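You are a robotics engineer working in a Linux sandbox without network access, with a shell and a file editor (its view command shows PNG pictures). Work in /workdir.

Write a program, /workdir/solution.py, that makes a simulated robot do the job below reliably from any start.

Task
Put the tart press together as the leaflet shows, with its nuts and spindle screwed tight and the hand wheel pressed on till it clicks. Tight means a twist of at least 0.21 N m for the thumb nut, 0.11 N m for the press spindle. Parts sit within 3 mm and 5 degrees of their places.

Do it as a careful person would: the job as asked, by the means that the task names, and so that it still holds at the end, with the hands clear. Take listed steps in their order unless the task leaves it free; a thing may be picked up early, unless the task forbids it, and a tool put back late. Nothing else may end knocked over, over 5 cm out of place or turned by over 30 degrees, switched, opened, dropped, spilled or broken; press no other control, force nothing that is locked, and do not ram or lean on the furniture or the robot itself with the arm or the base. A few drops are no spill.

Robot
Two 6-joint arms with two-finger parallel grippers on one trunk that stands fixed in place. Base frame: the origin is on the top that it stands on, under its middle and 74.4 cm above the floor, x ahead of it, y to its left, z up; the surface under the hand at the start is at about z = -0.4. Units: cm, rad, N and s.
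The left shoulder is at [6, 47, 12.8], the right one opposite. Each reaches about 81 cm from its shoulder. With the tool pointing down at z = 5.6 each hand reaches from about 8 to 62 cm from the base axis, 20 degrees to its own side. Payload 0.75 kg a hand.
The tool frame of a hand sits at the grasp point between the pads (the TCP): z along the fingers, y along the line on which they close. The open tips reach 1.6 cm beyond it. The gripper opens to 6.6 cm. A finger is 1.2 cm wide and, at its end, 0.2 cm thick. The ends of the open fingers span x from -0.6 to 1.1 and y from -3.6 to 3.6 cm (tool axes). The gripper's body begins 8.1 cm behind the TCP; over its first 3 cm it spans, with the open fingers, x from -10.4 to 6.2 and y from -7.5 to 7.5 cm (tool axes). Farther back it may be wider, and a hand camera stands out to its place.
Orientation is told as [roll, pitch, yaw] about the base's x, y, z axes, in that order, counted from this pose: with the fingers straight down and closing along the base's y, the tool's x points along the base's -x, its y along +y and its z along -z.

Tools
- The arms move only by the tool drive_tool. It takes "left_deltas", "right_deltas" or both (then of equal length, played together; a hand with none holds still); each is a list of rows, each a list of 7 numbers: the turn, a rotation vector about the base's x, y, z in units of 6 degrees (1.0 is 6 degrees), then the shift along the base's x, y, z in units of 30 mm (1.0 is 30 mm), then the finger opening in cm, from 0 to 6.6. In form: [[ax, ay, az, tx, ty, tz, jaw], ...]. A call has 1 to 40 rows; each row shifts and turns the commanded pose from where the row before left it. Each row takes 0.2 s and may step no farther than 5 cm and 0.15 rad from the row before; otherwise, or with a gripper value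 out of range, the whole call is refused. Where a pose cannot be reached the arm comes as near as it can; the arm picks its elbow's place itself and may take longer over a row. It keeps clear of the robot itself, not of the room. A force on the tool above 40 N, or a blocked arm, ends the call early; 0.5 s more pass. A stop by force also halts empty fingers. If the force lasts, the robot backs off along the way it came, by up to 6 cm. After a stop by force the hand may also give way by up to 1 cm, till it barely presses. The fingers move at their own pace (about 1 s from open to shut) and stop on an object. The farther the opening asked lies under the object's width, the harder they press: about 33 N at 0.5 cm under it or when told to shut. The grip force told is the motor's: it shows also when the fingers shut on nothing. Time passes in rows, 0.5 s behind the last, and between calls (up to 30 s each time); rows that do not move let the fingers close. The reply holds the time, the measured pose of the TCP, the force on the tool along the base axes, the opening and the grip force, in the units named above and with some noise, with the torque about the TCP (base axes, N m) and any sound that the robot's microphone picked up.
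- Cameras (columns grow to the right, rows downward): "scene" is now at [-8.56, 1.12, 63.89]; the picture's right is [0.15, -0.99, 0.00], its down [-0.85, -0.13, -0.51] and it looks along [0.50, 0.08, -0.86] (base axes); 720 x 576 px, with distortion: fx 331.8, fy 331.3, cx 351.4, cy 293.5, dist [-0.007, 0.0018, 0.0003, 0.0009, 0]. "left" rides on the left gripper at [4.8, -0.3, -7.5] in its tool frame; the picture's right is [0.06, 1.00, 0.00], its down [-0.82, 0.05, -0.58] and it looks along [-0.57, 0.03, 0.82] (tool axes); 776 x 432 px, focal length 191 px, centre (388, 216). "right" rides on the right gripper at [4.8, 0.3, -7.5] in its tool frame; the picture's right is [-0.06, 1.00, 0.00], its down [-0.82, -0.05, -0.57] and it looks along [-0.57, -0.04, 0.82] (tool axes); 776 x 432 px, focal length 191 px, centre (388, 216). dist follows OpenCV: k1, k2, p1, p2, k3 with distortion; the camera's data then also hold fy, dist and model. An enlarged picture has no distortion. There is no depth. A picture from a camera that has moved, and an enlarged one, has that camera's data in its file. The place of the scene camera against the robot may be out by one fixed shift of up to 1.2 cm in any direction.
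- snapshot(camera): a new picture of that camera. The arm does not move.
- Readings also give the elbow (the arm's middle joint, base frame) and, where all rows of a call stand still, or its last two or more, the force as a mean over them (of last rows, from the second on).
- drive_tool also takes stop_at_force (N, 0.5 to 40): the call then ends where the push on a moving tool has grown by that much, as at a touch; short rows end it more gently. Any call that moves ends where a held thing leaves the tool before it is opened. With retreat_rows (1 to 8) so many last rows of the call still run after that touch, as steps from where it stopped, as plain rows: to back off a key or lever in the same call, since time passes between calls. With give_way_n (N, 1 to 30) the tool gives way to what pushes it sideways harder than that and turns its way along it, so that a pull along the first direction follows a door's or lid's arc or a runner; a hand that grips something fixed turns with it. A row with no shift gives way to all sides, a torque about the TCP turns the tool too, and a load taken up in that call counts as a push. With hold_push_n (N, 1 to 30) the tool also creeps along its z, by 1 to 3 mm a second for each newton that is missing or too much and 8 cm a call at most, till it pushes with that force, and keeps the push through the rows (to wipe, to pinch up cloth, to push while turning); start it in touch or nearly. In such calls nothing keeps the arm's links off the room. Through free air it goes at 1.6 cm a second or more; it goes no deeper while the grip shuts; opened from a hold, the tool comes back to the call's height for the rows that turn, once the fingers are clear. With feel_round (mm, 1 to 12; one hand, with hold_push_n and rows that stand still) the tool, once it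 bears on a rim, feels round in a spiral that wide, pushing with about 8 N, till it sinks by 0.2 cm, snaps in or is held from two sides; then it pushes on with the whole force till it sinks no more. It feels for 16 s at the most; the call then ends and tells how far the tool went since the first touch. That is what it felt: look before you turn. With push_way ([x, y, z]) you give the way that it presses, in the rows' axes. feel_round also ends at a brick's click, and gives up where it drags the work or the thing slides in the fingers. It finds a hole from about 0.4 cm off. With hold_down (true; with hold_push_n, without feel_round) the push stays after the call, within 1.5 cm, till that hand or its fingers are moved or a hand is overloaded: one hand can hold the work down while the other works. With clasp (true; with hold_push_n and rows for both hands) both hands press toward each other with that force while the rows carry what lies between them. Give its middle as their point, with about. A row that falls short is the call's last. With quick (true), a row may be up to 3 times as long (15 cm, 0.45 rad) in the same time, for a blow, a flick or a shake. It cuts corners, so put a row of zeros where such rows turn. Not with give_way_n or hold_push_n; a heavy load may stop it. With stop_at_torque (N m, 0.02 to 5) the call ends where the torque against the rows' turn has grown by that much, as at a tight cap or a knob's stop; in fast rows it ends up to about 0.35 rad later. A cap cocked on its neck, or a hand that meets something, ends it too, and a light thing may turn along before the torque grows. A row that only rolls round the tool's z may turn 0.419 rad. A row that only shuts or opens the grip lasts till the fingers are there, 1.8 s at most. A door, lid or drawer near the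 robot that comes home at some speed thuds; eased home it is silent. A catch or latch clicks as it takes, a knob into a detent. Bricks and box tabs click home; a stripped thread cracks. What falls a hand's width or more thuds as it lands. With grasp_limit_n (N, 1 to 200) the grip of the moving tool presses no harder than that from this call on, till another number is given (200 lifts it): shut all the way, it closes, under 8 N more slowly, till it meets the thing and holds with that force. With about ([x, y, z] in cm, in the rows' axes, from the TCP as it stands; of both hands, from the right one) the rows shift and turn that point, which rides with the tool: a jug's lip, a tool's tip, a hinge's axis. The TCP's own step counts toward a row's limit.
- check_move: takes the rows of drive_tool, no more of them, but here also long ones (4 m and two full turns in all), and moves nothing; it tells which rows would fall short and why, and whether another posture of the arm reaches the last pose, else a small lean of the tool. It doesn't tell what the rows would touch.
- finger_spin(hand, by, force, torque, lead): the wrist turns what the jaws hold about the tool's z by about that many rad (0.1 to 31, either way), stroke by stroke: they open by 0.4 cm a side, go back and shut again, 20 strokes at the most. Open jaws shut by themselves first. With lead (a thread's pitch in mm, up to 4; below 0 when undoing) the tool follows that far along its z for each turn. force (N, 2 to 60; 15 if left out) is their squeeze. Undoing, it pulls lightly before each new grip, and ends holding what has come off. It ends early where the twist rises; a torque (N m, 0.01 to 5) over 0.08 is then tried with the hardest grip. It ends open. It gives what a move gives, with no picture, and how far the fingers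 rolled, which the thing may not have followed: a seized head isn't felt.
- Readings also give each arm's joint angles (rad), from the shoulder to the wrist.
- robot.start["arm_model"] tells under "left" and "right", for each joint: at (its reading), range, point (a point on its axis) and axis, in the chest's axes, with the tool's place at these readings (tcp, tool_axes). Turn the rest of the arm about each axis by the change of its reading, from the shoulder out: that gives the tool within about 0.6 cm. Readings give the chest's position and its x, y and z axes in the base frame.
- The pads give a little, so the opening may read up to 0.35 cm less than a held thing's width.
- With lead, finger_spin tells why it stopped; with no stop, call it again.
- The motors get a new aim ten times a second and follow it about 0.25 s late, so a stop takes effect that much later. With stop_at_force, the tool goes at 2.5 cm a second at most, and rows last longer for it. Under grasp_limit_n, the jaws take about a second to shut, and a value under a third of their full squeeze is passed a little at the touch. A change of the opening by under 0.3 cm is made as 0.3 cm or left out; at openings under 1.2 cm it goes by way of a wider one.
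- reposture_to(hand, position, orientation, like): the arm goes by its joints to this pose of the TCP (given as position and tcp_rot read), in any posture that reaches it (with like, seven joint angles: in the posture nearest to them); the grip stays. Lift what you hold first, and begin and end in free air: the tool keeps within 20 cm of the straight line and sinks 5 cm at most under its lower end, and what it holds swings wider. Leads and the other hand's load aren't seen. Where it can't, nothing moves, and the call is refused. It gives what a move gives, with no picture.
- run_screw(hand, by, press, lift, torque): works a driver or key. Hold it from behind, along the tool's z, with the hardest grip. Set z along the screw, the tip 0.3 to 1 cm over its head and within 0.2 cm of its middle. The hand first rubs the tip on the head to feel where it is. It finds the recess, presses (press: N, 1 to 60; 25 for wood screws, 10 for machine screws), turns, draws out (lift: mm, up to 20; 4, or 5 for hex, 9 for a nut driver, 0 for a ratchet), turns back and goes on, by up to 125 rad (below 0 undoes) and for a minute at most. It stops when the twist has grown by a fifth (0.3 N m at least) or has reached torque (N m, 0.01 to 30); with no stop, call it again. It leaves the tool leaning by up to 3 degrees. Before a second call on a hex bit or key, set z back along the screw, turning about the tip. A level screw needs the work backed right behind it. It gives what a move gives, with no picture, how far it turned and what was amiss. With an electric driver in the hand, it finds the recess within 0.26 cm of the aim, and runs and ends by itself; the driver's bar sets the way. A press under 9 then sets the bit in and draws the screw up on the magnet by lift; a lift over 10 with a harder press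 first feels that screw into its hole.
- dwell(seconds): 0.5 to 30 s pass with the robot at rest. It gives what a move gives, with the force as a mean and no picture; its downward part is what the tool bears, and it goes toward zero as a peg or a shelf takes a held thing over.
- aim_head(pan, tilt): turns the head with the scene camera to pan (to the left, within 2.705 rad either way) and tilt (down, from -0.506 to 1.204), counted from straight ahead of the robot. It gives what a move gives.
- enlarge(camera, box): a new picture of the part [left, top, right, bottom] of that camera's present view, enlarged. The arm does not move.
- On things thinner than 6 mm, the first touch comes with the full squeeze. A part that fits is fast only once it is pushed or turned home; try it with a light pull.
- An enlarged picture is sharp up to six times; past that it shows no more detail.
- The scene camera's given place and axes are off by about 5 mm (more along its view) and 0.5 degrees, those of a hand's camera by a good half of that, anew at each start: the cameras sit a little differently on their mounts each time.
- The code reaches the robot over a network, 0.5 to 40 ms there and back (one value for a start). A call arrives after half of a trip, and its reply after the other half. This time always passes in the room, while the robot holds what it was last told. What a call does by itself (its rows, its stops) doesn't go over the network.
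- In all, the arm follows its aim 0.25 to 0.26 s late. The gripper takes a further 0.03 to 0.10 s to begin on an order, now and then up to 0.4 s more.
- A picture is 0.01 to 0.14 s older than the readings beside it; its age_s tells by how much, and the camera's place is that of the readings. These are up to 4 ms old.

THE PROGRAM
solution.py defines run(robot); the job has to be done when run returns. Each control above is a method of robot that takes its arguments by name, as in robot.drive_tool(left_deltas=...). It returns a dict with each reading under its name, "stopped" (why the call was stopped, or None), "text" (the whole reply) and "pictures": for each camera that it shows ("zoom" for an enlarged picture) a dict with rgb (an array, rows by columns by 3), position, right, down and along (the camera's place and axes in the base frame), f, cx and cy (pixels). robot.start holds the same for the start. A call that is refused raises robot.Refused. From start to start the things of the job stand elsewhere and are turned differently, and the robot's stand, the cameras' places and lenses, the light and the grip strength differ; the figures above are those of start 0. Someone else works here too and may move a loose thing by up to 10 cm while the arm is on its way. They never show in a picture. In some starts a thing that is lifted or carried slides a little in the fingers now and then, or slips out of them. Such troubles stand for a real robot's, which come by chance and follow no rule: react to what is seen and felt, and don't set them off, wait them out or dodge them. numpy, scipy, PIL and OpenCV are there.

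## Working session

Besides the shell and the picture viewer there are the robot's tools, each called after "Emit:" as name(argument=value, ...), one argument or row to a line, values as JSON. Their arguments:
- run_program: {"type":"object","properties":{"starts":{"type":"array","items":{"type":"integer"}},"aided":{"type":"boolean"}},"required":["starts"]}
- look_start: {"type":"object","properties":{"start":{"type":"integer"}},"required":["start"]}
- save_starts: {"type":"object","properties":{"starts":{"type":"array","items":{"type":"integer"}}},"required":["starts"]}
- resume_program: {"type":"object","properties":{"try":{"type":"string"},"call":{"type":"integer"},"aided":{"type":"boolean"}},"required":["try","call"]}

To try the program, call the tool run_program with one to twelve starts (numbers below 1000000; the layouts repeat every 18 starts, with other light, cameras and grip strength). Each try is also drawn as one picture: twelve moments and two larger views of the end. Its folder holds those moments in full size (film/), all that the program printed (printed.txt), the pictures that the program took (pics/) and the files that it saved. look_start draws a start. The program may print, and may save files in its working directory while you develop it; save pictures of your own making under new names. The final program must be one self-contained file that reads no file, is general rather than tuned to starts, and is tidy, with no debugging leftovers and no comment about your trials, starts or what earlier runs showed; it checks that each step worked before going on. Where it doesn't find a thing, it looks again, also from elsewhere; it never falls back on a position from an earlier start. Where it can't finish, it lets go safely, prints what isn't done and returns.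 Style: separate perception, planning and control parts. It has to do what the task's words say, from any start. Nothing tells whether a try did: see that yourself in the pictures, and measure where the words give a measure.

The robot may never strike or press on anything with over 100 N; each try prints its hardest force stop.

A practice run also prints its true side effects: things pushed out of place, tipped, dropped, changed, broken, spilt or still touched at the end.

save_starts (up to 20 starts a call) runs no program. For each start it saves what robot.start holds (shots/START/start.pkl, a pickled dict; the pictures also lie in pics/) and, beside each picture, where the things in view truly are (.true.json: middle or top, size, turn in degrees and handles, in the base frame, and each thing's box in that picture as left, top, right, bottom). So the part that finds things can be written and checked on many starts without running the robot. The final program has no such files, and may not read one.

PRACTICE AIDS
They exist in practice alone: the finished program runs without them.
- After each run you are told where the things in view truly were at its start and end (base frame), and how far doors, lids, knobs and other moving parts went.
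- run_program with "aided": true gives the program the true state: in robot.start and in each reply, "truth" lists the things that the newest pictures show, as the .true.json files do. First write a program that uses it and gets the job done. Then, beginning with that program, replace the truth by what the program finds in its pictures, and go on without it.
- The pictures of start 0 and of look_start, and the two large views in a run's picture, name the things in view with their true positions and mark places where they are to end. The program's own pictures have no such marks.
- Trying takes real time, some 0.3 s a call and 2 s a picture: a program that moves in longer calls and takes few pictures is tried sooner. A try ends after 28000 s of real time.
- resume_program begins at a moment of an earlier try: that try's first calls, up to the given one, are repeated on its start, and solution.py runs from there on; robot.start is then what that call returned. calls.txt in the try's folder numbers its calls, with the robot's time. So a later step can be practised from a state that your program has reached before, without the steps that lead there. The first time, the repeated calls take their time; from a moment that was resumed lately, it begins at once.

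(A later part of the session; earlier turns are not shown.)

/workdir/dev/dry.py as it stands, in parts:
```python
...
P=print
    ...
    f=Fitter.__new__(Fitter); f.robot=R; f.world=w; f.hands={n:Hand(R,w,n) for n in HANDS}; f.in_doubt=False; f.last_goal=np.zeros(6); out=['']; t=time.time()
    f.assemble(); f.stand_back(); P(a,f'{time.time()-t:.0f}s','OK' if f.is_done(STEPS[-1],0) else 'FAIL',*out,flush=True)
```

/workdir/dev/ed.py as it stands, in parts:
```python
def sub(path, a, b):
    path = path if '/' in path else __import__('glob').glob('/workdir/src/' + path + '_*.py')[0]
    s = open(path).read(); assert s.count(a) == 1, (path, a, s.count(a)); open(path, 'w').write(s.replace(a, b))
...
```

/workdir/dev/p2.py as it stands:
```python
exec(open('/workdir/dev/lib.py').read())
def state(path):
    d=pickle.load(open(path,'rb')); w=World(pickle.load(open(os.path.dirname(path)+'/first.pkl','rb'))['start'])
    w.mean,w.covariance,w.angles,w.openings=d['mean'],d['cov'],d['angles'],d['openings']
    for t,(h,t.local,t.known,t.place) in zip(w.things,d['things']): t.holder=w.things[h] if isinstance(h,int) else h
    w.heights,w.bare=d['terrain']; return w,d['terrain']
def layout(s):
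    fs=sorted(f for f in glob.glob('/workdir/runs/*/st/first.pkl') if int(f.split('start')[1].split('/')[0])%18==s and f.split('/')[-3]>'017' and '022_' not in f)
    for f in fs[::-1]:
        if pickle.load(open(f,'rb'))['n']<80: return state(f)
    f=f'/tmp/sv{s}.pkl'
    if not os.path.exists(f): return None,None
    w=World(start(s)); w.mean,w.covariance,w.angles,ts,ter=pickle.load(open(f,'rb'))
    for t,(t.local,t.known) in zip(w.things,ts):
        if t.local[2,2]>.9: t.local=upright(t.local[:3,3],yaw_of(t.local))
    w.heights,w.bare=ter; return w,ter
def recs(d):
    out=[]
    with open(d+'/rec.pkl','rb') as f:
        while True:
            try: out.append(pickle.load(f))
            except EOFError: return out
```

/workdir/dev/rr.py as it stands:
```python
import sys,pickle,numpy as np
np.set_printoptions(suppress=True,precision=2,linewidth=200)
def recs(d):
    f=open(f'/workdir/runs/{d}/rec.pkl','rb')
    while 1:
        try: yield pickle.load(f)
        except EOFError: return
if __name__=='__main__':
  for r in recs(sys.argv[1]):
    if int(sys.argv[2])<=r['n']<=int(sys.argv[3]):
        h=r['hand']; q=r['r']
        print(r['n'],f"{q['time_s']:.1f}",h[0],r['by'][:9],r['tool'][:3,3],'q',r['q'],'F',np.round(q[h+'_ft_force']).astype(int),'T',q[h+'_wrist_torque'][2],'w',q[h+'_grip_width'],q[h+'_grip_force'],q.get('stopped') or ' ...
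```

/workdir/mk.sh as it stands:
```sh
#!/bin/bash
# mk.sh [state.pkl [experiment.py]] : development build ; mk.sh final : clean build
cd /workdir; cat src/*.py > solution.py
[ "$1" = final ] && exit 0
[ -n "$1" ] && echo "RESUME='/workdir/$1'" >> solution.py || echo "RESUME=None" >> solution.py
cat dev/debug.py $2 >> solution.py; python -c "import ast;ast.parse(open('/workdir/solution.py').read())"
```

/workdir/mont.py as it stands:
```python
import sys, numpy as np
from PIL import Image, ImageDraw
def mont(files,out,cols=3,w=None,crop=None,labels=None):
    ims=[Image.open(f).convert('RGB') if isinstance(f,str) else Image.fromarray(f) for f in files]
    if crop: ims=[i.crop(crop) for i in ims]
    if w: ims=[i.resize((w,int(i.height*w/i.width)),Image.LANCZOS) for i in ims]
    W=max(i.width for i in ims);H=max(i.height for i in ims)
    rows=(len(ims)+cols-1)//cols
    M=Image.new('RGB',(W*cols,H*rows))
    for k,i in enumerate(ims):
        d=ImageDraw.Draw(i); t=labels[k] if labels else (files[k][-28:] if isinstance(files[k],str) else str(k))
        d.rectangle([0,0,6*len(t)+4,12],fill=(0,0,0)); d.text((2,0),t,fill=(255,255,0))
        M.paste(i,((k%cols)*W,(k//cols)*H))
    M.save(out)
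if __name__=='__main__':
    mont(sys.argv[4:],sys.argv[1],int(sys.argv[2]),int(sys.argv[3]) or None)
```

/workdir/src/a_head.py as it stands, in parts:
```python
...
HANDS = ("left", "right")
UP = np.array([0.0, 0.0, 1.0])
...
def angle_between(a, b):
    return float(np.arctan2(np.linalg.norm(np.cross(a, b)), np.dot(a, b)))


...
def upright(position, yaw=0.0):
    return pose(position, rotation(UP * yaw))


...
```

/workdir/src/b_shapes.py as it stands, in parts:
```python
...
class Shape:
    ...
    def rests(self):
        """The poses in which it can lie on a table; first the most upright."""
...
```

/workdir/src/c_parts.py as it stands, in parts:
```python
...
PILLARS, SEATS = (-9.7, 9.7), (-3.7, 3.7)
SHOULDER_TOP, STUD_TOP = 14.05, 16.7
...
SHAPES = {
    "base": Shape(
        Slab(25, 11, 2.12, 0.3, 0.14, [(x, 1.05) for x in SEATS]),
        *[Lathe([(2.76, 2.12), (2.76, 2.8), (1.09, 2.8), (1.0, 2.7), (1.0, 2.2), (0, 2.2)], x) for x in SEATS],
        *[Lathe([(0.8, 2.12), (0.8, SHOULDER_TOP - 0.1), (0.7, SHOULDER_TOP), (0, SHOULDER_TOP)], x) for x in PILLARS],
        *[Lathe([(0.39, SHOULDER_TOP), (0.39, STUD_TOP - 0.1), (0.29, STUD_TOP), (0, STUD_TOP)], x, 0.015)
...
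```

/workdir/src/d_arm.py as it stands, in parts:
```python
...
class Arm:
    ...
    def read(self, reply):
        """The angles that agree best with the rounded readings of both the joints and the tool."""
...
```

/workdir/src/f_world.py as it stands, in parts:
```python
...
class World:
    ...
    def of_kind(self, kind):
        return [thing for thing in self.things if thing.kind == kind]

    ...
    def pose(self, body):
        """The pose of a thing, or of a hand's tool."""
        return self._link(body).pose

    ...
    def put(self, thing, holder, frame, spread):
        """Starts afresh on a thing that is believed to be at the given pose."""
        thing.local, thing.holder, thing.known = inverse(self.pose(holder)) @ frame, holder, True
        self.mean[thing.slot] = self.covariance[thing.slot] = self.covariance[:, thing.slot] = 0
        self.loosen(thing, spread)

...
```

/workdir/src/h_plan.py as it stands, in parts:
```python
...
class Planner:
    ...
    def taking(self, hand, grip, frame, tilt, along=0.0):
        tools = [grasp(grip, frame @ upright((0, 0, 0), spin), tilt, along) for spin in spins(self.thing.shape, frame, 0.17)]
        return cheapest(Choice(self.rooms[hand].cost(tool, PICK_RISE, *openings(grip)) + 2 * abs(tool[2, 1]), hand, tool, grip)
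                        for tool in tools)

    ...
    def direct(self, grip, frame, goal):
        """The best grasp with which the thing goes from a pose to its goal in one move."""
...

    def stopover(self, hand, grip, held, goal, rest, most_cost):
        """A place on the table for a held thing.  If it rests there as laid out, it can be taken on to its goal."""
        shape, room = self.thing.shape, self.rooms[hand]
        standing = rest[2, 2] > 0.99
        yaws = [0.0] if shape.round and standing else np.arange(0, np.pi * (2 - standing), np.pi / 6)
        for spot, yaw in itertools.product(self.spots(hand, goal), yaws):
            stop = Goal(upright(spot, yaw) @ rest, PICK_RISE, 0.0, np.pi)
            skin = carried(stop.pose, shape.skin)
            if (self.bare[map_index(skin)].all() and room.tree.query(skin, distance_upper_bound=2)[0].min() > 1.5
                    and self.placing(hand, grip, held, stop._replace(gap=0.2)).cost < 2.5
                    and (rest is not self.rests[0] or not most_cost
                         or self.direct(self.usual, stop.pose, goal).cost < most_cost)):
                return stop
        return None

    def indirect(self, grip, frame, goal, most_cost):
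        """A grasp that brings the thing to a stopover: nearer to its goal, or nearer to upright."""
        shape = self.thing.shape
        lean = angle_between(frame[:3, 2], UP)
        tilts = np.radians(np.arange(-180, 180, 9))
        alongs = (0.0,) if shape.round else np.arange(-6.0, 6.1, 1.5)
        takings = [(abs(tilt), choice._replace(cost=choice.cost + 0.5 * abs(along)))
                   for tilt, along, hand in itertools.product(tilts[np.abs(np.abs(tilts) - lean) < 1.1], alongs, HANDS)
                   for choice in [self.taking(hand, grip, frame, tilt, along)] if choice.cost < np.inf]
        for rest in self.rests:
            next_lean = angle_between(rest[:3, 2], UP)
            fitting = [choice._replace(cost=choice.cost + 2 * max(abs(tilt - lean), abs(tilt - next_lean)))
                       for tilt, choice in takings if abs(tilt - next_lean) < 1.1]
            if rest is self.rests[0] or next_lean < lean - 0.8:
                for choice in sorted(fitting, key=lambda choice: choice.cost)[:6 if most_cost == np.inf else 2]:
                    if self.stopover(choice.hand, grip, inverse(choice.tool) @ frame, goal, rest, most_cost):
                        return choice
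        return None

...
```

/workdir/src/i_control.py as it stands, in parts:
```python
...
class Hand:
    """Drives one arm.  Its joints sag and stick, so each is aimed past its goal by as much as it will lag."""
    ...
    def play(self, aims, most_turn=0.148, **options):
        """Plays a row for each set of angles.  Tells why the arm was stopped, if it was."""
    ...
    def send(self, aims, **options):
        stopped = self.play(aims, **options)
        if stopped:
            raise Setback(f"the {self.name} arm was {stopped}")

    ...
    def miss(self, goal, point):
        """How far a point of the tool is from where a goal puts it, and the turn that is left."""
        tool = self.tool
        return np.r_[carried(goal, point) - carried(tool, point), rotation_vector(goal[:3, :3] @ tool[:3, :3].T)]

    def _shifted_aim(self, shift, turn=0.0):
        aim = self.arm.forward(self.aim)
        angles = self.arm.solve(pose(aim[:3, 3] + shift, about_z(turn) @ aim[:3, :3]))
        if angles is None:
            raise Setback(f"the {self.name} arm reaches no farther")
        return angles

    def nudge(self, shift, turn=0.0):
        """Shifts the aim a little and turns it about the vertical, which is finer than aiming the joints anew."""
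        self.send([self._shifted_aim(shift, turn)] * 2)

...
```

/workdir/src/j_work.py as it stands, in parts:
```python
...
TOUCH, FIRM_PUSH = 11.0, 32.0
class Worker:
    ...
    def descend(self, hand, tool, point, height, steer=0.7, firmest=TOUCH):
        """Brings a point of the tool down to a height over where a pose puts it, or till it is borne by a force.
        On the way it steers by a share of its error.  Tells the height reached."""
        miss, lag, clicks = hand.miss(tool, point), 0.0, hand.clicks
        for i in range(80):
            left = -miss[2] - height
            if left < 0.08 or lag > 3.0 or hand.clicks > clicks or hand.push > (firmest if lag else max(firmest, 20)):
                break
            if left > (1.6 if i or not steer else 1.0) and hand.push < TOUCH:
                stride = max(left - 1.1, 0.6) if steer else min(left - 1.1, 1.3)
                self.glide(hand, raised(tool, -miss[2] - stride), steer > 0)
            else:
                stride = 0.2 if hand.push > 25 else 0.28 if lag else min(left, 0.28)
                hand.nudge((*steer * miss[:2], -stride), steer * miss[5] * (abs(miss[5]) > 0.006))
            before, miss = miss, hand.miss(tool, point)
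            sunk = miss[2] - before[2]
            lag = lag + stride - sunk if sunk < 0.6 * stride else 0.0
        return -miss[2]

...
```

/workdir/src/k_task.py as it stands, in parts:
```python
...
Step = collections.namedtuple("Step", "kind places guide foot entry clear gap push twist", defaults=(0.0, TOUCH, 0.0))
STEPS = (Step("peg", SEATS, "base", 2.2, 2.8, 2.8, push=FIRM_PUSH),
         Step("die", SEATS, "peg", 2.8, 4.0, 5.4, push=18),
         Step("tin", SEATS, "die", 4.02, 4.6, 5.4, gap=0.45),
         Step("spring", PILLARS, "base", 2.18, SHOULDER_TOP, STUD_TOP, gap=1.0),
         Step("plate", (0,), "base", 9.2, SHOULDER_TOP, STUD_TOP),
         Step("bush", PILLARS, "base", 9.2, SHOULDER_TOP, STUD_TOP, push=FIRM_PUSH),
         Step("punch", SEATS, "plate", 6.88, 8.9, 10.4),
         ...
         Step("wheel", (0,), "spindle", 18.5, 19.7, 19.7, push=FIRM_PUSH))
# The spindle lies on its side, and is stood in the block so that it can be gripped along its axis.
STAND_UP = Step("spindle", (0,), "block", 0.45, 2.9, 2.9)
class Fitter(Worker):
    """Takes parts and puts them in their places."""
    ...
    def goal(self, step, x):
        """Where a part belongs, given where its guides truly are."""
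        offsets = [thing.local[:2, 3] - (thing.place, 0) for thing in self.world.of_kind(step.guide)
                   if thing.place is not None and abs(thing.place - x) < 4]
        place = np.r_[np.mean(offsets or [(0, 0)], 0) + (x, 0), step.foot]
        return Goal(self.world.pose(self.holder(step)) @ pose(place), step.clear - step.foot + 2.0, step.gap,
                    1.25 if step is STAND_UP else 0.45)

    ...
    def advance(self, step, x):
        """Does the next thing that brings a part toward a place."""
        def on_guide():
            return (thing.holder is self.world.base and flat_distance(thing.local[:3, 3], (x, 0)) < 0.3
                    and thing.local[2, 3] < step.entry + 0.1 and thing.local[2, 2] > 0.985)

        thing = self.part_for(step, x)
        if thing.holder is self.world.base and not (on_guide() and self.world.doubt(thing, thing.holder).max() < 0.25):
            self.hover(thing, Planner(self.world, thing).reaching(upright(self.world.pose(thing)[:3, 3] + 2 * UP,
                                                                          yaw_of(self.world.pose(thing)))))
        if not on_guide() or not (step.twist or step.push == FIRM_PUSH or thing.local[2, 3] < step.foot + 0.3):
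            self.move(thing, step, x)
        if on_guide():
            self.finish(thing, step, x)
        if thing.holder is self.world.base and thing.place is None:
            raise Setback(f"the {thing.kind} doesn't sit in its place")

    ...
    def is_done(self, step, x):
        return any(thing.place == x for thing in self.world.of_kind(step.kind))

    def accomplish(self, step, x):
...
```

```bash
cd /workdir && cat > dev/dry2.py <<'EOF'
# planner-only: every kind in every rest. python dev/dry2.py layout ...
import sys
args=sys.argv[1:]; sys.argv=sys.argv[:1]
exec(open('/workdir/dev/dry.py').read())
KINDS=os.environ.get('K','').split()
for a in args:
    rng=np.random.default_rng(int(a))
    for k,step in enumerate(STEPS):
        if KINDS and step.kind not in KINDS: continue
        for rest in SHAPES[step.kind].rests[1:]:
            w,_=layout(int(a)%18)
            f=Fitter.__new__(Fitter); f.robot=R; f.world=w; f.hands={n:Hand(R,w,n) for n in HANDS}; f.in_doubt=False; f.last_goal=np.zeros(6); out=['']; t=time.time()
            for s in STEPS[:k]:
                for th,x in zip(w.of_kind(s.kind),s.places):
                    w.put(th,w.base,w.pose(w.base)@pose((x,0,s.foot)),np.zeros(6)); th.place=x
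            th=w.of_kind(step.kind)[int(rng.integers(len(step.places)))]
            th.local=upright(th.local[:3,3]*(1,1,0),rng.uniform(-3,3))@rest
            for x in step.places: f.accomplish(step,x)
            ok=all(f.is_done(step,x) for x in step.places)
            P(a,step.kind,round(np.degrees(angle_between(rest[:3,2],UP))),f'{time.time()-t:.0f}s','ok' if ok else 'FAIL',*out[:12],flush=True)
EOF
(python dev/dry2.py 0 > /tmp/d0.txt 2>&1 &) ; timeout 560 python dev/dry2.py 7 > /tmp/d1.txt 2>&1; cat /tmp/d0.txt /tmp/d1.txt | cut -c1-200
```

```text
0 peg 90 8s FAIL  Setback: the peg offers no grasp. pegL24 Setback: no peg is to be seen.
0 die 90 12s ok  dieR45 dieL0 dieR0 dieL0
0 die 180 9s ok  dieL0 dieR45 dieL46 dieL0
0 tin 63 11s ok  tinR27 tinL0 tinR0 tinL0
0 tin 180 10s ok  tinL24 tinR45 tinL46 tinL0
0 spring 90 14s ok  sprL54 sprR0 sprL24 sprL0
0 plate 90 1s FAIL  Setback: the plate offers no grasp. Setback: no plate is to be seen.
0 bush 67 5s ok  busL12 busL43
0 bush 90 12s ok  busL46!5.0 busL12 busL0
0 bush 180 15s ok  busL45 busL12 busL45 busL0
0 punch 65 11s ok  punR0 punL0 punR29 punL0
0 punch 76 12s ok  punR0 punL0 punR40 punL0
0 punch 155 11s ok  punR38 punL44!3.6 punR0 punL0
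0 punch 180 17s ok  punR0 punL0 punR54 punL52!3.5
0 bar 90 1s FAIL  Setback: the bar offers no grasp. Setback: no bar is to be seen.
0 bridge 90 1s FAIL  Setback: the bridge offers no grasp. Setback: no bridge is to be seen.
0 bridge 113 1s FAIL  Setback: the bridge offers no grasp. Setback: no bridge is to be seen.
0 bridge 179 3s FAIL  Setback: the bridge offers no grasp. Setback: no bridge is to be seen.
0 nut 90 5s ok  nutL36 nutL12 (lean5 5.2) nutL0 (lean0 5.2)
0 nut 180 9s ok  nutL36 nutL36 nutL12 (lean5 5.2) nutL0 (lean0 5.2)
0 wheel 47 5s ok  wheR20 wheL0
0 wheel 90 5s ok  wheR45 wheL0
0 wheel 180 9s ok  wheR45 wheL46 wheL0
7 peg 90 11s ok  pegR49!3.9* pegL0 pegL0
7 die 90 11s ok  dieR45 dieL0 dieR0 dieL0
7 die 180 14s ok  dieR45 dieL46 dieL0 dieR0 dieL0
7 tin 63 6s ok  tinR18 tinL0 tinL0
7 tin 180 17s ok  tinR0 tinL0 tinR45 tinL46 tinL0
7 spring 90 17s ok  sprR45 sprL24 sprR0 sprL0
7 plate 90 1s FAIL  Setback: the plate offers no grasp. Setback: no plate is to be seen.
7 bush 67 10s ok  busR24 busR22 busL0
7 bush 90 15s ok  busR45 busL12 busR0 busL0
7 bush 180 17s ok  busR24 busR45 busL45 busL0
7 punch 65 11s ok  punR18 punL0 punR29 punL0
7 punch 76 12s ok  punR31 punL0 punR0 punL0
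7 punch 155 11s ok  punR49 punL44!3.6 punR0 punL0
7 punch 180 14s ok  punR18 punL0 punR54 punL52
7 bar 90 2s FAIL  Setback: the bar offers no grasp. Setback: no bar is to be seen.
7 bridge 90 1s FAIL  Setback: the bridge offers no grasp. Setback: no bridge is to be seen.
7 bridge 113 1s FAIL  Setback: the bridge offers no grasp. Setback: no bridge is to be seen.
7 bridge 179 2s FAIL  Setback: the bridge offers no grasp. Setback: no bridge is to be seen.
7 nut 90 10s FAIL  Setback: the nut offers no grasp. nutL12 (lean2 5.2) Setback: no nut is to be seen.
7 nut 180 12s ok  nutL36 nutL36 nutL12 (lean2 5.2) nutL0 (lean0 5.2)
7 wheel 47 7s ok  wheR20 wheL12
7 wheel 90 7s ok  wheR46 wheL12
7 wheel 180 10s ok  wheR45 wheL46 wheL12
```

```bash
cd /workdir && cat dev/ed.py && grep -n "reversible" -B3 -A22 src/b_shapes.py | sed -n 1,90p
```

```text
def sub(path, a, b):
    path = path if '/' in path else __import__('glob').glob('/workdir/src/' + path + '_*.py')[0]
    s = open(path).read(); assert s.count(a) == 1, (path, a, s.count(a)); open(path, 'w').write(s.replace(a, b))
def between(path, a, b, new):
    """replace from the start of a up to (not including) b"""
    path = path if '/' in path else __import__('glob').glob('/workdir/src/' + path + '_*.py')[0]
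    s = open(path).read(); assert s.count(a) == 1, (path, a, s.count(a)); i = s.index(a); j = s.index(b, i + 1) if b else len(s)
    open(path, 'w').write(s[:i] + new + s[j:])
174-class Shape:
175-    """A rigid thing made of lathes and slabs, standing on z = 0."""
176-
177:    def __init__(self, *solids, reversible=False):
178:        self.solids, self.reversible = solids, reversible
179-        skin = np.concatenate([solid.skin(0.7) for solid in solids])
180-        self.skin = skin[np.unique(np.round(skin / 0.35), axis=0, return_index=True)[1]]
181-        self.height = float(skin[:, 2].max())
182-        self.radius = float(np.hypot(skin[:, 0], skin[:, 1]).max())
183-        self.middle = UP * self.height / 2
184-        self.bound = float(np.linalg.norm(skin - self.middle, axis=1).max())
185-        self.round = all(isinstance(solid, Lathe) for solid in solids)
186-
187-    def tipped(self, roll):
188-        """The pose in which it touches a table with its middle over the origin, rolled by some angle."""
189-        turn = rotation((-roll, 0, 0))
190-        return pose((0, -turn[1] @ self.middle, -(self.skin @ turn[2]).min()), turn)
191-
192-    @functools.cached_property
193-    def rests(self):
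194-        """The poses in which it can lie on a table; first the most upright."""
195-        hull = cv2.approxPolyDP(cv2.convexHull(self.skin[:, 1:].astype(np.float32)), 0.06, True)[:, 0]
196-        balance, rests = self.skin[:, 1:].mean(0), [np.eye(4)]
197-        for a, b in zip(hull, np.roll(hull, -1, 0)):
198-            along = unit(b - a)
199-            roll = np.arctan2(along[1], along[0])
200-            if (roll > 0.3 or roll < -3.1) and (b - a) @ along > 0.7 and min((balance - a) @ along, (b - balance) @ along) > -0.4:
201-                rests.append(self.tipped(roll))
202:        rests = sorted(rests, key=lambda rest: -rest[2, 2])[:len(rests) - self.reversible]
203-        stands = self.skin[self.skin[:, 2] < 0.05, 1].max() > 0.1 * self.height
204-        return rests if stands else rests[1:2]
205-
206-    def edges(self, eye, spacing):
207-        return np.concatenate([solid.edges(eye, spacing) for solid in self.solids])
208-
209-    def hides(self, points, eye):
210-        ray = eye - points
211-        t = np.clip(((self.middle - points) * ray).sum(1) / (ray * ray).sum(1), 0, 1)
212-        near = np.flatnonzero(np.linalg.norm(points + t[:, None] * ray - self.middle, axis=1) < self.bound)
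213-        hidden = np.zeros(len(points), bool)
214-        for solid in self.solids:
215-            if len(near):
216-                hit = solid.hides(points[near], eye)
217-                hidden[near[hit]] = True
218-                near = near[~hit]
219-        return hidden
220-
221-
222-def bore(x, radius, low, high, chamfer):
223-    """The wall of a hole with chamfered mouths."""
224-    return Lathe([(radius + chamfer, high), (radius, high - chamfer), (radius, low + chamfer),
```

```bash
cd /workdir && cat > /tmp/e.py <<'EOF'
exec(open('/workdir/dev/ed.py').read())
sub('h','''    def stopover(self, hand, grip, held, goal, rest, most_cost):
        """A place on the table for a held thing.  If it rests there as laid out, it can be taken on to its goal."""''','''    def can_right(self, frame):
        """Whether the thing, toppled at some pose, offers a grasp with which it can be set more upright."""
        tilt = max(angle_between(frame[:3, 2], UP) - 0.8, 0)
        return any(self.taking(hand, self.usual, frame, side * tilt).cost < 3 for hand in HANDS for side in (1, -1))

    def stopover(self, hand, grip, held, goal, rest, most_cost):
        """A place on the table for a held thing, from which it can be set more upright or taken on to its goal."""''')
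sub('h','''                    and (rest is not self.rests[0] or not most_cost
                         or self.direct(self.usual, stop.pose, goal).cost < most_cost)):''','''                    and (not most_cost or (self.direct(self.usual, stop.pose, goal).cost < most_cost
                                           if rest is self.rests[0] else self.can_right(stop.pose)))):''')
sub('h','''            if rest is self.rests[0] or next_lean < lean - 0.8:''','''            if rest is self.rests[0] or next_lean < lean - 0.8 or next_lean < lean + 0.3 and not self.can_right(frame):''')
EOF
python /tmp/e.py; cat dev/lib.py | head -12; (K="peg nut bush" python dev/dry2.py 0 3 4 5 > /tmp/d0.txt 2>&1 &) ; K="peg nut bush" timeout 560 python dev/dry2.py 7 10 14 15 > /tmp/d1.txt 2>&1; sleep 20; cat /tmp/d0.txt /tmp/d1.txt | cut -c1-200
```

```text
import os,glob,json,pickle,sys,time
os.environ['OMP_NUM_THREADS']='1';os.environ['OPENBLAS_NUM_THREADS']='1'
for _f in sorted(glob.glob('/workdir/src/*.py')): exec(compile(open(_f).read(),_f,'exec'))
sys.path.insert(0,'/workdir')
from mont import mont
from PIL import Image
np.set_printoptions(suppress=True,linewidth=200,precision=2)
NAMES={'tart press base':'base','centring peg':'peg','cup die':'die'}
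def kind_of(n):
    for k,w in (('base','base'),('peg','peg'),('die','die'),('tin','tin'),('spring','spring'),('plate','plate'),('bush','bush'),('bar','bar'),('bridge','bridge'),('punch','punch'),('nut','nut'),('spindle','spindle'),('wheel','wheel'),('block','block')):
        if w in n.split(): return k
def load(f):
0 peg 90 11s ok  pegL0 pegL24 pegL45 pegL0
0 bush 67 10s ok  busL31 busL12 busL0
0 bush 90 9s ok  busL45 busL12 busL0
0 bush 180 14s ok  busL12 busL45 busL45 busL0
0 nut 90 7s ok  nutL12 (lean5 5.2) nutL38 nutL0 (lean0 5.2)
0 nut 180 10s ok  nutL12 (lean5 5.2) nutL36 nutL36 nutL0 (lean0 5.2)
3 peg 90 7s ok  pegL0 pegL0 pegL45 pegL0
3 bush 67 7s ok  busR24 busL43
3 bush 90 14s ok  busR25 busR12 busR31 busL0
3 bush 180 20s ok  busL45 busR46 busR12 busL12
3 nut 90 13s ok  nutL0 nutL38 nutR0 (lean0 5.2) nutL0 (lean0 5.2)
3 nut 180 14s ok  nutL24 (lean0 5.2) nutL36 nutL36 nutL0 (lean0 5.2)
4 peg 90 7s ok  pegL45 pegL12 pegL0
4 bush 67 5s ok  busL55 busL0
4 bush 90 8s ok  busL9 busL0 busL45!3.8
4 bush 180 16s ok  busL0 busL45 busL45 busL0
4 nut 90 12s ok  nutL0 (lean0 5.2) nutL0 nutL38 nutL0 (lean0 5.2)
4 nut 180 18s FAIL  nutL0 (lean0 5.2) nutL36 Setback: the nut offers no grasp. Setback: no nut is to be seen.
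5 peg 90 8s ok  pegL0 pegL0 pegL45 pegL0
5 bush 67 8s ok  busR12 busL55
5 bush 90 9s ok  busR12 busL9 busL55
5 bush 180 28s ok  busR45 busR36 busL9 busR12 busL12
5 nut 90 18s ok  nutL0 nutL38 nutR12 (lean0 5.2) nutL0 (lean0 5.2)
5 nut 180 14s ok  nutL24 (lean0 5.2) nutL36 nutL36 nutL0 (lean0 5.2)
7 peg 90 11s ok  pegR0 pegL46 pegL0 pegL0
7 bush 67 11s ok  busR24 busR31 busL0
7 bush 90 10s ok  busR24 busR9 busL45!3.9
7 bush 180 19s ok  busR45 busL45 busR24 busL0
7 nut 90 7s ok  nutL36 nutL12 (lean2 5.2) nutL0 (lean0 5.2)
7 nut 180 11s ok  nutL12 (lean2 5.2) nutL36 nutL36 nutL0 (lean0 5.2)
10 peg 90 6s ok  pegL12 pegL36 pegL0
10 bush 67 18s ok  busR24 busL0 busR12 busL12
10 bush 90 10s ok  busL55!6.1 busR12 busL0
10 bush 180 16s ok  busR12 busL45 busL45 busL0
10 nut 90 10s ok  nutL36 nutR12 (lean2 5.2) nutL0 (lean0 5.2)
10 nut 180 14s ok  nutL24 (lean2 5.2) nutL36 nutL36 nutL0 (lean0 5.2)
14 peg 90 6s ok  pegL0 pegL45 pegL0
14 bush 67 7s ok  busL0 busL55
14 bush 90 12s ok  busL45 busR24 busL0
14 bush 180 19s ok  busL0 busR45 busL46 busL0
14 nut 90 10s ok  nutL0 (lean0 5.2) nutL55!3.9 nutL0 (lean0 5.2)
14 nut 180 12s ok  nutL36 nutL36 nutL0 (lean0 5.2) nutL0 (lean0 5.2)
15 peg 90 10s ok  pegR0 pegL0 pegL45 pegL0
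15 bush 67 11s ok  busL24 busR31 busL0
15 bush 90 17s ok  busL42!3.6 busR0 busR0 busL0
15 bush 180 26s ok  busL45 busL46 busR0 busR0 busL0
15 nut 90 14s ok  nutL11 nutL38 nutR0 (lean0 5.2) nutL0 (lean0 5.2)
15 nut 180 23s ok  nutL36 nutL36!3.6 nutR0 (lean0 5.2) nutL0 (lean0 5.2)
```

```bash
cd /workdir && cat > /tmp/e.py <<'EOF'
exec(open('/workdir/dev/ed.py').read())
sub('h',''' or next_lean < lean + 0.3 and not self.can_right(frame):''',''' or next_lean < lean + 0.3 and most_cost == np.inf:''')
sub('h','''"""A grasp that brings the thing to a stopover: nearer to its goal, or nearer to upright."""''','''"""A grasp that brings the thing to a stopover: nearer to its goal, more upright, or better to get at."""''')
EOF
python /tmp/e.py; K="nut" timeout 560 python dev/dry2.py 4 | cut -c1-200; ./mk.sh; cd dev; python rr.py 032_start28 66 76; python rr.py 032_start35 54 62;  python rr.py 032_start34 155 163
```

```text
4 nut 90 6s ok  nutL0 (lean0 5.2) nutL38 nutL0 (lean0 5.2)
4 nut 180 19s ok  nutL0 (lean0 5.2) nutL36 nutL0 nutL38 nutL0 (lean0 5.2)
66 99.8 l send [38.39  1.64  4.95] q [-0.95  0.62  1.29  0.01  0.97 -0.09] F [-3  6 25] T 0.04 w 1.75 32.7  
67 100.8 l send [38.38  1.62  4.9 ] q [-0.95  0.62  1.29  0.01  0.96 -0.09] F [-7 12 24] T 0.03 w 1.75 33.3  
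68 101.7 l send [38.41  1.58  4.87] q [-0.95  0.62  1.3   0.01  0.96 -0.09] F [-6 12 26] T 0.01 w 1.76 32.7  
69 102.6 l send [38.48  1.55  4.81] q [-0.95  0.63  1.3   0.01  0.95 -0.09] F [-9 14 27] T 0.06 w 1.75 33.6  
70 103.6 l send [38.49  1.53  4.74] q [-0.95  0.62  1.3   0.01  0.94 -0.09] F [-6 11 26] T 0.08 w 1.74 32.7  
71 104.5 l send [38.5   1.53  4.74] q [-0.95  0.62  1.3   0.01  0.94 -0.09] F [-8 14 28] T 0.04 w 1.74 33.2  
72 105.4 l send [38.51  1.52  4.74] q [-0.95  0.62  1.3   0.01  0.94 -0.09] F [-9 14 30] T 0.1 w 1.75 32.9  
73 106.5 l send [38.54  1.45  4.73] q [-0.95  0.62  1.3   0.01  0.94 -0.09] F [0 2 2] T -0.03 w 1.75 32.9 stopped in row 2 (left hand): the force on the tool passed its limit at 49 N (the readings are from after the stop); the commanded pose is now the measured one 
74 108.5 l new [38.53  1.45  4.73] q [-0.95  0.62  1.3   0.01  0.94 -0.09] F [-1  0  0] T -0.06 w 1.75 33.3  
75 110.0 l send [38.63  1.27  7.38] q [-0.95  0.59  1.27  0.01  0.99 -0.09] F [ 0  1 -8] T -0.04 w 1.75 32.6  
76 115.6 l send [38.34  1.85  7.19] q [-0.87  0.82  0.85 -0.22  1.5   1.55] F [-13  16  -3] T 0.12 w 1.75 33.5  
54 91.0 l send [34.    7.6   4.92] q [-0.95  0.55  1.42 -0.    1.15 -1.73] F [-6  5 24] T -0.07 w 1.77 33.2  
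55 92.0 l send [33.99  7.6   4.9 ] q [-0.95  0.55  1.42 -0.    1.15 -1.73] F [-8  8 26] T -0.07 w 1.77 32.4  
56 93.0 l send [33.99  7.61  4.83] q [-0.95  0.55  1.42 -0.    1.14 -1.73] F [-8  9 27] T -0.07 w 1.77 33.1  
57 93.9 l send [33.98  7.61  4.78] q [-0.95  0.55  1.42 -0.    1.14 -1.73] F [-9 12 27] T -0.04 w 1.77 33.0  
58 94.9 l send [33.96  7.62  4.73] q [-0.95  0.55  1.43 -0.    1.14 -1.73] F [-11  13  29] T -0.02 w 1.77 32.8  
59 95.8 l send [33.96  7.61  4.7 ] q [-0.95  0.55  1.43 -0.    1.13 -1.73] F [-11  12  31] T -0.02 w 1.77 33.5  
60 96.7 l send [33.96  7.62  4.73] q [-0.95  0.55  1.43 -0.    1.13 -1.73] F [ 5 -8  5] T 0.01 w 1.75 33.4 stopped in row 2 (left hand): the force on the tool passed its limit at 46 N (the readings are from after the stop); the commanded pose is now the measured one 
61 98.8 l new [33.96  7.62  4.72] q [-0.95  0.55  1.43 -0.    1.13 -1.73] F [ 4 -6  5] T -0.01 w 1.75 33.3  
62 100.3 l send [34.07  7.34  7.53] q [-0.95  0.51  1.4  -0.01  1.18 -1.73] F [ 0 -1 -7] T 0.04 w 1.75 33.2  
155 207.4 r send [ 64.55 -16.     2.82] q [ 0.49  0.84  1.08 -0.    0.57 -0.11] F [-2 -2  5] T 0.0 w 6.6 0.1  
156 208.4 r send [ 64.55 -15.87   2.72] q [ 0.49  0.84  1.08 -0.    0.56 -0.11] F [3 0 4] T 0.01 w 6.6 0.0  
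157 209.3 r send [ 64.51 -15.9    2.39] q [ 0.49  0.85  1.09 -0.    0.55 -0.11] F [3 1 6] T 0.02 w 6.6 0.1  
158 211.0 r send [ 64.51 -15.92   2.38] q [ 0.49  0.85  1.09 -0.    0.55 -0.11] F [2 0 6] T -0.05 w 5.54 33.0  
159 212.7 r send [ 64.24 -15.92   4.77] q [ 0.49  0.82  1.06  0.    0.64 -0.11] F [  8   4 -12] T -0.01 w 5.54 33.5  
161 215.6 r send [ 62.93 -15.23   7.98] q [ 0.51  0.81  0.92  0.    0.89 -0.13] F [7 4 1] T 0.03 w 5.54 33.0 stopped in row 6 (right hand): the force on the tool passed its limit at 40 N (the readings are from after the stop); the commanded pose is now the measured one 
162 217.6 r new [ 63.13 -15.51   7.9 ] q [ 0.5   0.81  0.92  0.    0.88 -0.13] F [6 3 0] T 0.04 w 5.54 33.4  
163 219.2 r send [ 63.41 -15.55   9.84] q [ 0.5   0.81  0.86 -0.    0.94 -0.12] F [  2   2 -11] T -0.01 w 5.54 33.3  
```

```bash
cd /workdir && awk -F'|' '$1>=60 && $1<=150' runs/032_start35/log.txt | cut -c1-170
```

```text
60|97 ! drive_tool {} stopped in row 2 (left hand): the force on the tool passed its limit at 46 N (the readings are from after the stop); the commanded pose is now the m
60|97 SETBACK the left arm was stopped in row 2 (left hand): the force on the tool passed its limit at 46 N (the readings are from after the stop); the commanded pose is 
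62|100 STEP recovered
64|109   look tool [1.5 1.1 0.2 -0.0 0.1 -0.0] base 0.84 [0.0 0.0 -0.0] peg 0.90 [0.2 -0.3 1.3 -0.6 -0.4 -0.0]
66|111   desc 2 to 1.50 got 1.56 [0.0 -1.4 0.1 -0.1 -0.0] [1.5 -2.8 4.4]
67|111   look tool [-0.0 -0.0 -0.1 0.0 0.0 0.0] base 0.84 [0.0 0.0 0.0] peg 0.89 [-0.0 0.3 0.7 -0.1 -0.1 -0.0]
71|115   desc 4 to 0.60 got 0.41 [-0.7 1.2 0.4 0.4 0.2] [4.8 -7.2 9.1]
72|116   desc 1 to -0.60 got 0.41 [-1.0 1.6 0.5 0.5 0.2] [3.8 -6.1 11.3]
80|124   desc 8 to -0.60 got 0.38 [-1.2 1.7 1.4 1.2 -0.1] [-2.8 6.4 32.7]
85|129   desc 4 to 1.50 got 1.51 [1.4 -0.5 1.7 1.3 0.1] [8.4 -13.2 -2.1]
86|129   look tool [0.0 0.1 0.1 -0.0 0.0 0.0] base 0.83 [0.1 0.4 0.0] peg 0.91 [-0.1 0.2 0.5 -0.1 0.1 -0.0]
90|134   desc 2 to 0.60 got 0.66 [1.0 -0.7 0.0 0.0 -0.0] [-1.2 0.5 2.5]
95|139   desc 5 to -0.60 got 0.42 [-1.1 1.8 0.6 0.4 -0.1] [0.4 -0.8 20.0]
100|144   desc 5 to -0.60 got 0.39 [-1.2 1.8 1.2 0.8 -0.3] [-3.5 4.1 36.4]
107|151   desc 6 to 1.50 got 1.51 [-0.5 0.5 2.0 1.1 -0.0] [8.2 -10.5 -0.9]
108|151   look tool [0.1 0.1 0.3 -0.0 0.0 0.0] base 0.81 [-0.3 0.3 0.0] peg 0.90 [-0.1 0.2 0.4 -0.0 -0.2 -0.0]
113|157   desc 3 to 0.60 got 0.64 [-0.3 -0.1 0.1 -0.0 0.0] [0.9 -2.1 4.7]
119|163   desc 6 to -0.60 got 0.44 [-1.5 1.5 1.0 0.6 -0.2] [2.8 -2.9 22.2]
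123|166   desc 4 to -0.60 got 0.43 [-1.6 1.4 1.3 0.9 -0.3] [-1.7 1.8 34.7]
124|168 SETBACK the peg doesn't go home
126|172 STEP recovered
128|177   look tool [0.0 -0.0 -0.0 -0.0 -0.0 -0.0] base 0.00 [-0.0 0.0 0.0] peg 0.92 [0.1 -0.2 0.1 -0.5 -0.3 0.0]
133|182   desc 5 to 0.60 got 0.53 [0.2 -0.2 -0.1 -0.1 0.0] [0.5 -1.3 4.2]
136|185   desc 3 to -0.80 got 0.12 [-0.0 -0.0 0.1 -0.1 -0.1] [1.1 -1.3 19.8]
140|189   look tool [0.1 0.1 0.1 -0.0 0.0 -0.0] base 0.00 [0.2 -0.1 0.0] peg 0.88 [-0.0 -0.2 0.0 0.0 -0.0 0.0]
140|189 put peg None [79.9 129.9 0.0 -0.0 -0.0 -18.8]
140|189 take peg left cost 1.1 [426.9 279.8 25.2 0.0 0.0 170.6] [-0.5 0.4 1.8 0.0 0.9 -0.3]
142|193   look tool [-0.1 0.2 0.6 -0.1 -0.2 0.0] base 0.85 [-0.5 -1.0 -0.1] peg 0.85 [0.5 0.4 0.0 0.0 0.0 0.0]
147|199   desc 5 to 0.00 got 0.05 [-0.8 -0.8 0.1 0.3 0.3] [2.5 0.0 5.1]
148|200   took 1.75 33.5
150|202   look tool [0.5 -0.2 -0.2 -0.0 -0.1 0.1] base 0.87 [-0.1 0.6 -0.1] peg 0.89 [-0.1 0.0 -0.2 0.3 0.2 0.0]
```

```bash
cd /workdir && for d in runs/032_* runs/030_* runs/031_*; do [ -f $d/log.txt ] && echo $(basename $d) $(awk '/STEP die/{exit} /to -0.60 got|to -0.70 got/{printf "%s%s(%s) ", ($5=="-0.70"?"P":""), $7, $NF} /pressed/{printf "=>%s | ", $4}' $d/log.txt | tr -d ']'); done | cut -c1-420
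```

```text
032_start20 0.10(13.7) 0.10(33.8) P-0.07(35.9) =>0.1 | 0.01(17.0) -0.06(33.5) P-0.09(36.8) =>-0.1 |
032_start21 0.08(16.6) 0.11(33.6) P0.05(34.9) =>-0.2 | 0.30(17.1) 0.33(34.7) P0.06(34.1) =>0.2 |
032_start25 0.08(13.7) 0.09(32.2) P-0.05(34.4) =>-0.3 | -0.01(19.0) -0.12(36.1) P-0.08(35.7) =>-0.1 |
032_start28 0.48(12.7) 0.22(12.6) 0.20(32.4) P-0.04(35.1) =>-0.5 | 0.05(16.9) -0.14(34.4) P-0.09(35.0) =>0.0 |
032_start32 0.01(11.4) -0.14(34.8) P-0.17(37.8) =>-0.3 | -0.01(15.6) -0.27(32.2) P-0.20(36.7) =>0.2 |
032_start33 0.04(13.1) -0.18(32.2) P-0.17(35.0) =>-0.3 | 0.02(15.4) -0.05(33.6) P-0.16(35.2) =>0.1 |
032_start34 0.00(16.4) -0.10(34.7) P-0.23(35.6) =>-0.4 | 0.02(13.7) -0.23(34.1) P-0.25(35.2) =>0.1 |
032_start35 0.45(15.8) 0.41(11.3) 0.38(32.7) 0.42(20.0) 0.39(36.4) 0.44(22.2) 0.43(34.7) 0.01(13.2) -0.01(33.3) P0.02(35.6) =>0.4 | 0.08(12.3) 0.04(33.3) P0.04(35.7) =>-0.2 |
030_start19 0.51(13.4) 0.22(16.3) 0.24(32.2) =>0.6 | 0.42(12.1) -0.06(35.1) =>0.7 | =>-0.3 |
030_start26 0.06(12.9) 0.06(33.6) =>0.6 | =>-1.0 | =>0.3 | 0.33(13.0) 0.33(33.6) 0.46(16.1) 0.31(34.2) 0.43(21.4) 0.42(34.6) 0.51(26.2) 0.28(11.7) 0.11(32.2) =>0.0 | =>-1.0 | =>-1.0 | =>1.1 | =>0.9 | =>1.1 |
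030_start29 0.01(14.8) -0.03(32.3) 0.15(11.2) 0.16(32.8) =>0.4 | =>-0.5 |
```

```bash
cd /workdir && cat > /tmp/e.py <<'EOF'
exec(open('/workdir/dev/ed.py').read())
sub('k','Step("peg", SEATS, "base", 2.2, 2.8, 2.8, push=FIRM_PUSH)','Step("peg", SEATS, "base", 2.2, 2.8, 2.8, push=24)')
sub('k','SHOULDER_TOP, STUD_TOP, push=FIRM_PUSH)','SHOULDER_TOP, STUD_TOP, push=24)')
sub('k','step.twist or step.push == FIRM_PUSH or','step.twist or step.kind in PUSH_FITS or')
sub('k','''# The spindle lies on its side''','''PUSH_FITS = ("peg", "bush", "wheel")
# The spindle lies on its side''')
sub('i','''        """Shifts the aim a little and turns it about the vertical, which is finer than aiming the joints anew."""
        self.send([self._shifted_aim(shift, turn)] * 2)''','''        """Shifts the aim a little and turns it about the vertical.  Tells why the arm was stopped, if it was."""
        return self.play([self._shifted_aim(shift, turn)] * 2)''')
sub('j','''                hand.nudge((*steer * miss[:2], -stride), steer * miss[5] * (abs(miss[5]) > 0.006))
''','''                if hand.nudge((*steer * miss[:2], -stride), steer * miss[5] * (abs(miss[5]) > 0.006)):
                    return -hand.miss(tool, point)[2]
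''')
EOF
python /tmp/e.py; grep -n "nudge(" src/*.py; ./mk.sh
```

```text
src/i_control.py:121:    def nudge(self, shift, turn=0.0):
src/j_work.py:68:                if hand.nudge((*steer * miss[:2], -stride), steer * miss[5] * (abs(miss[5]) > 0.006)):
```

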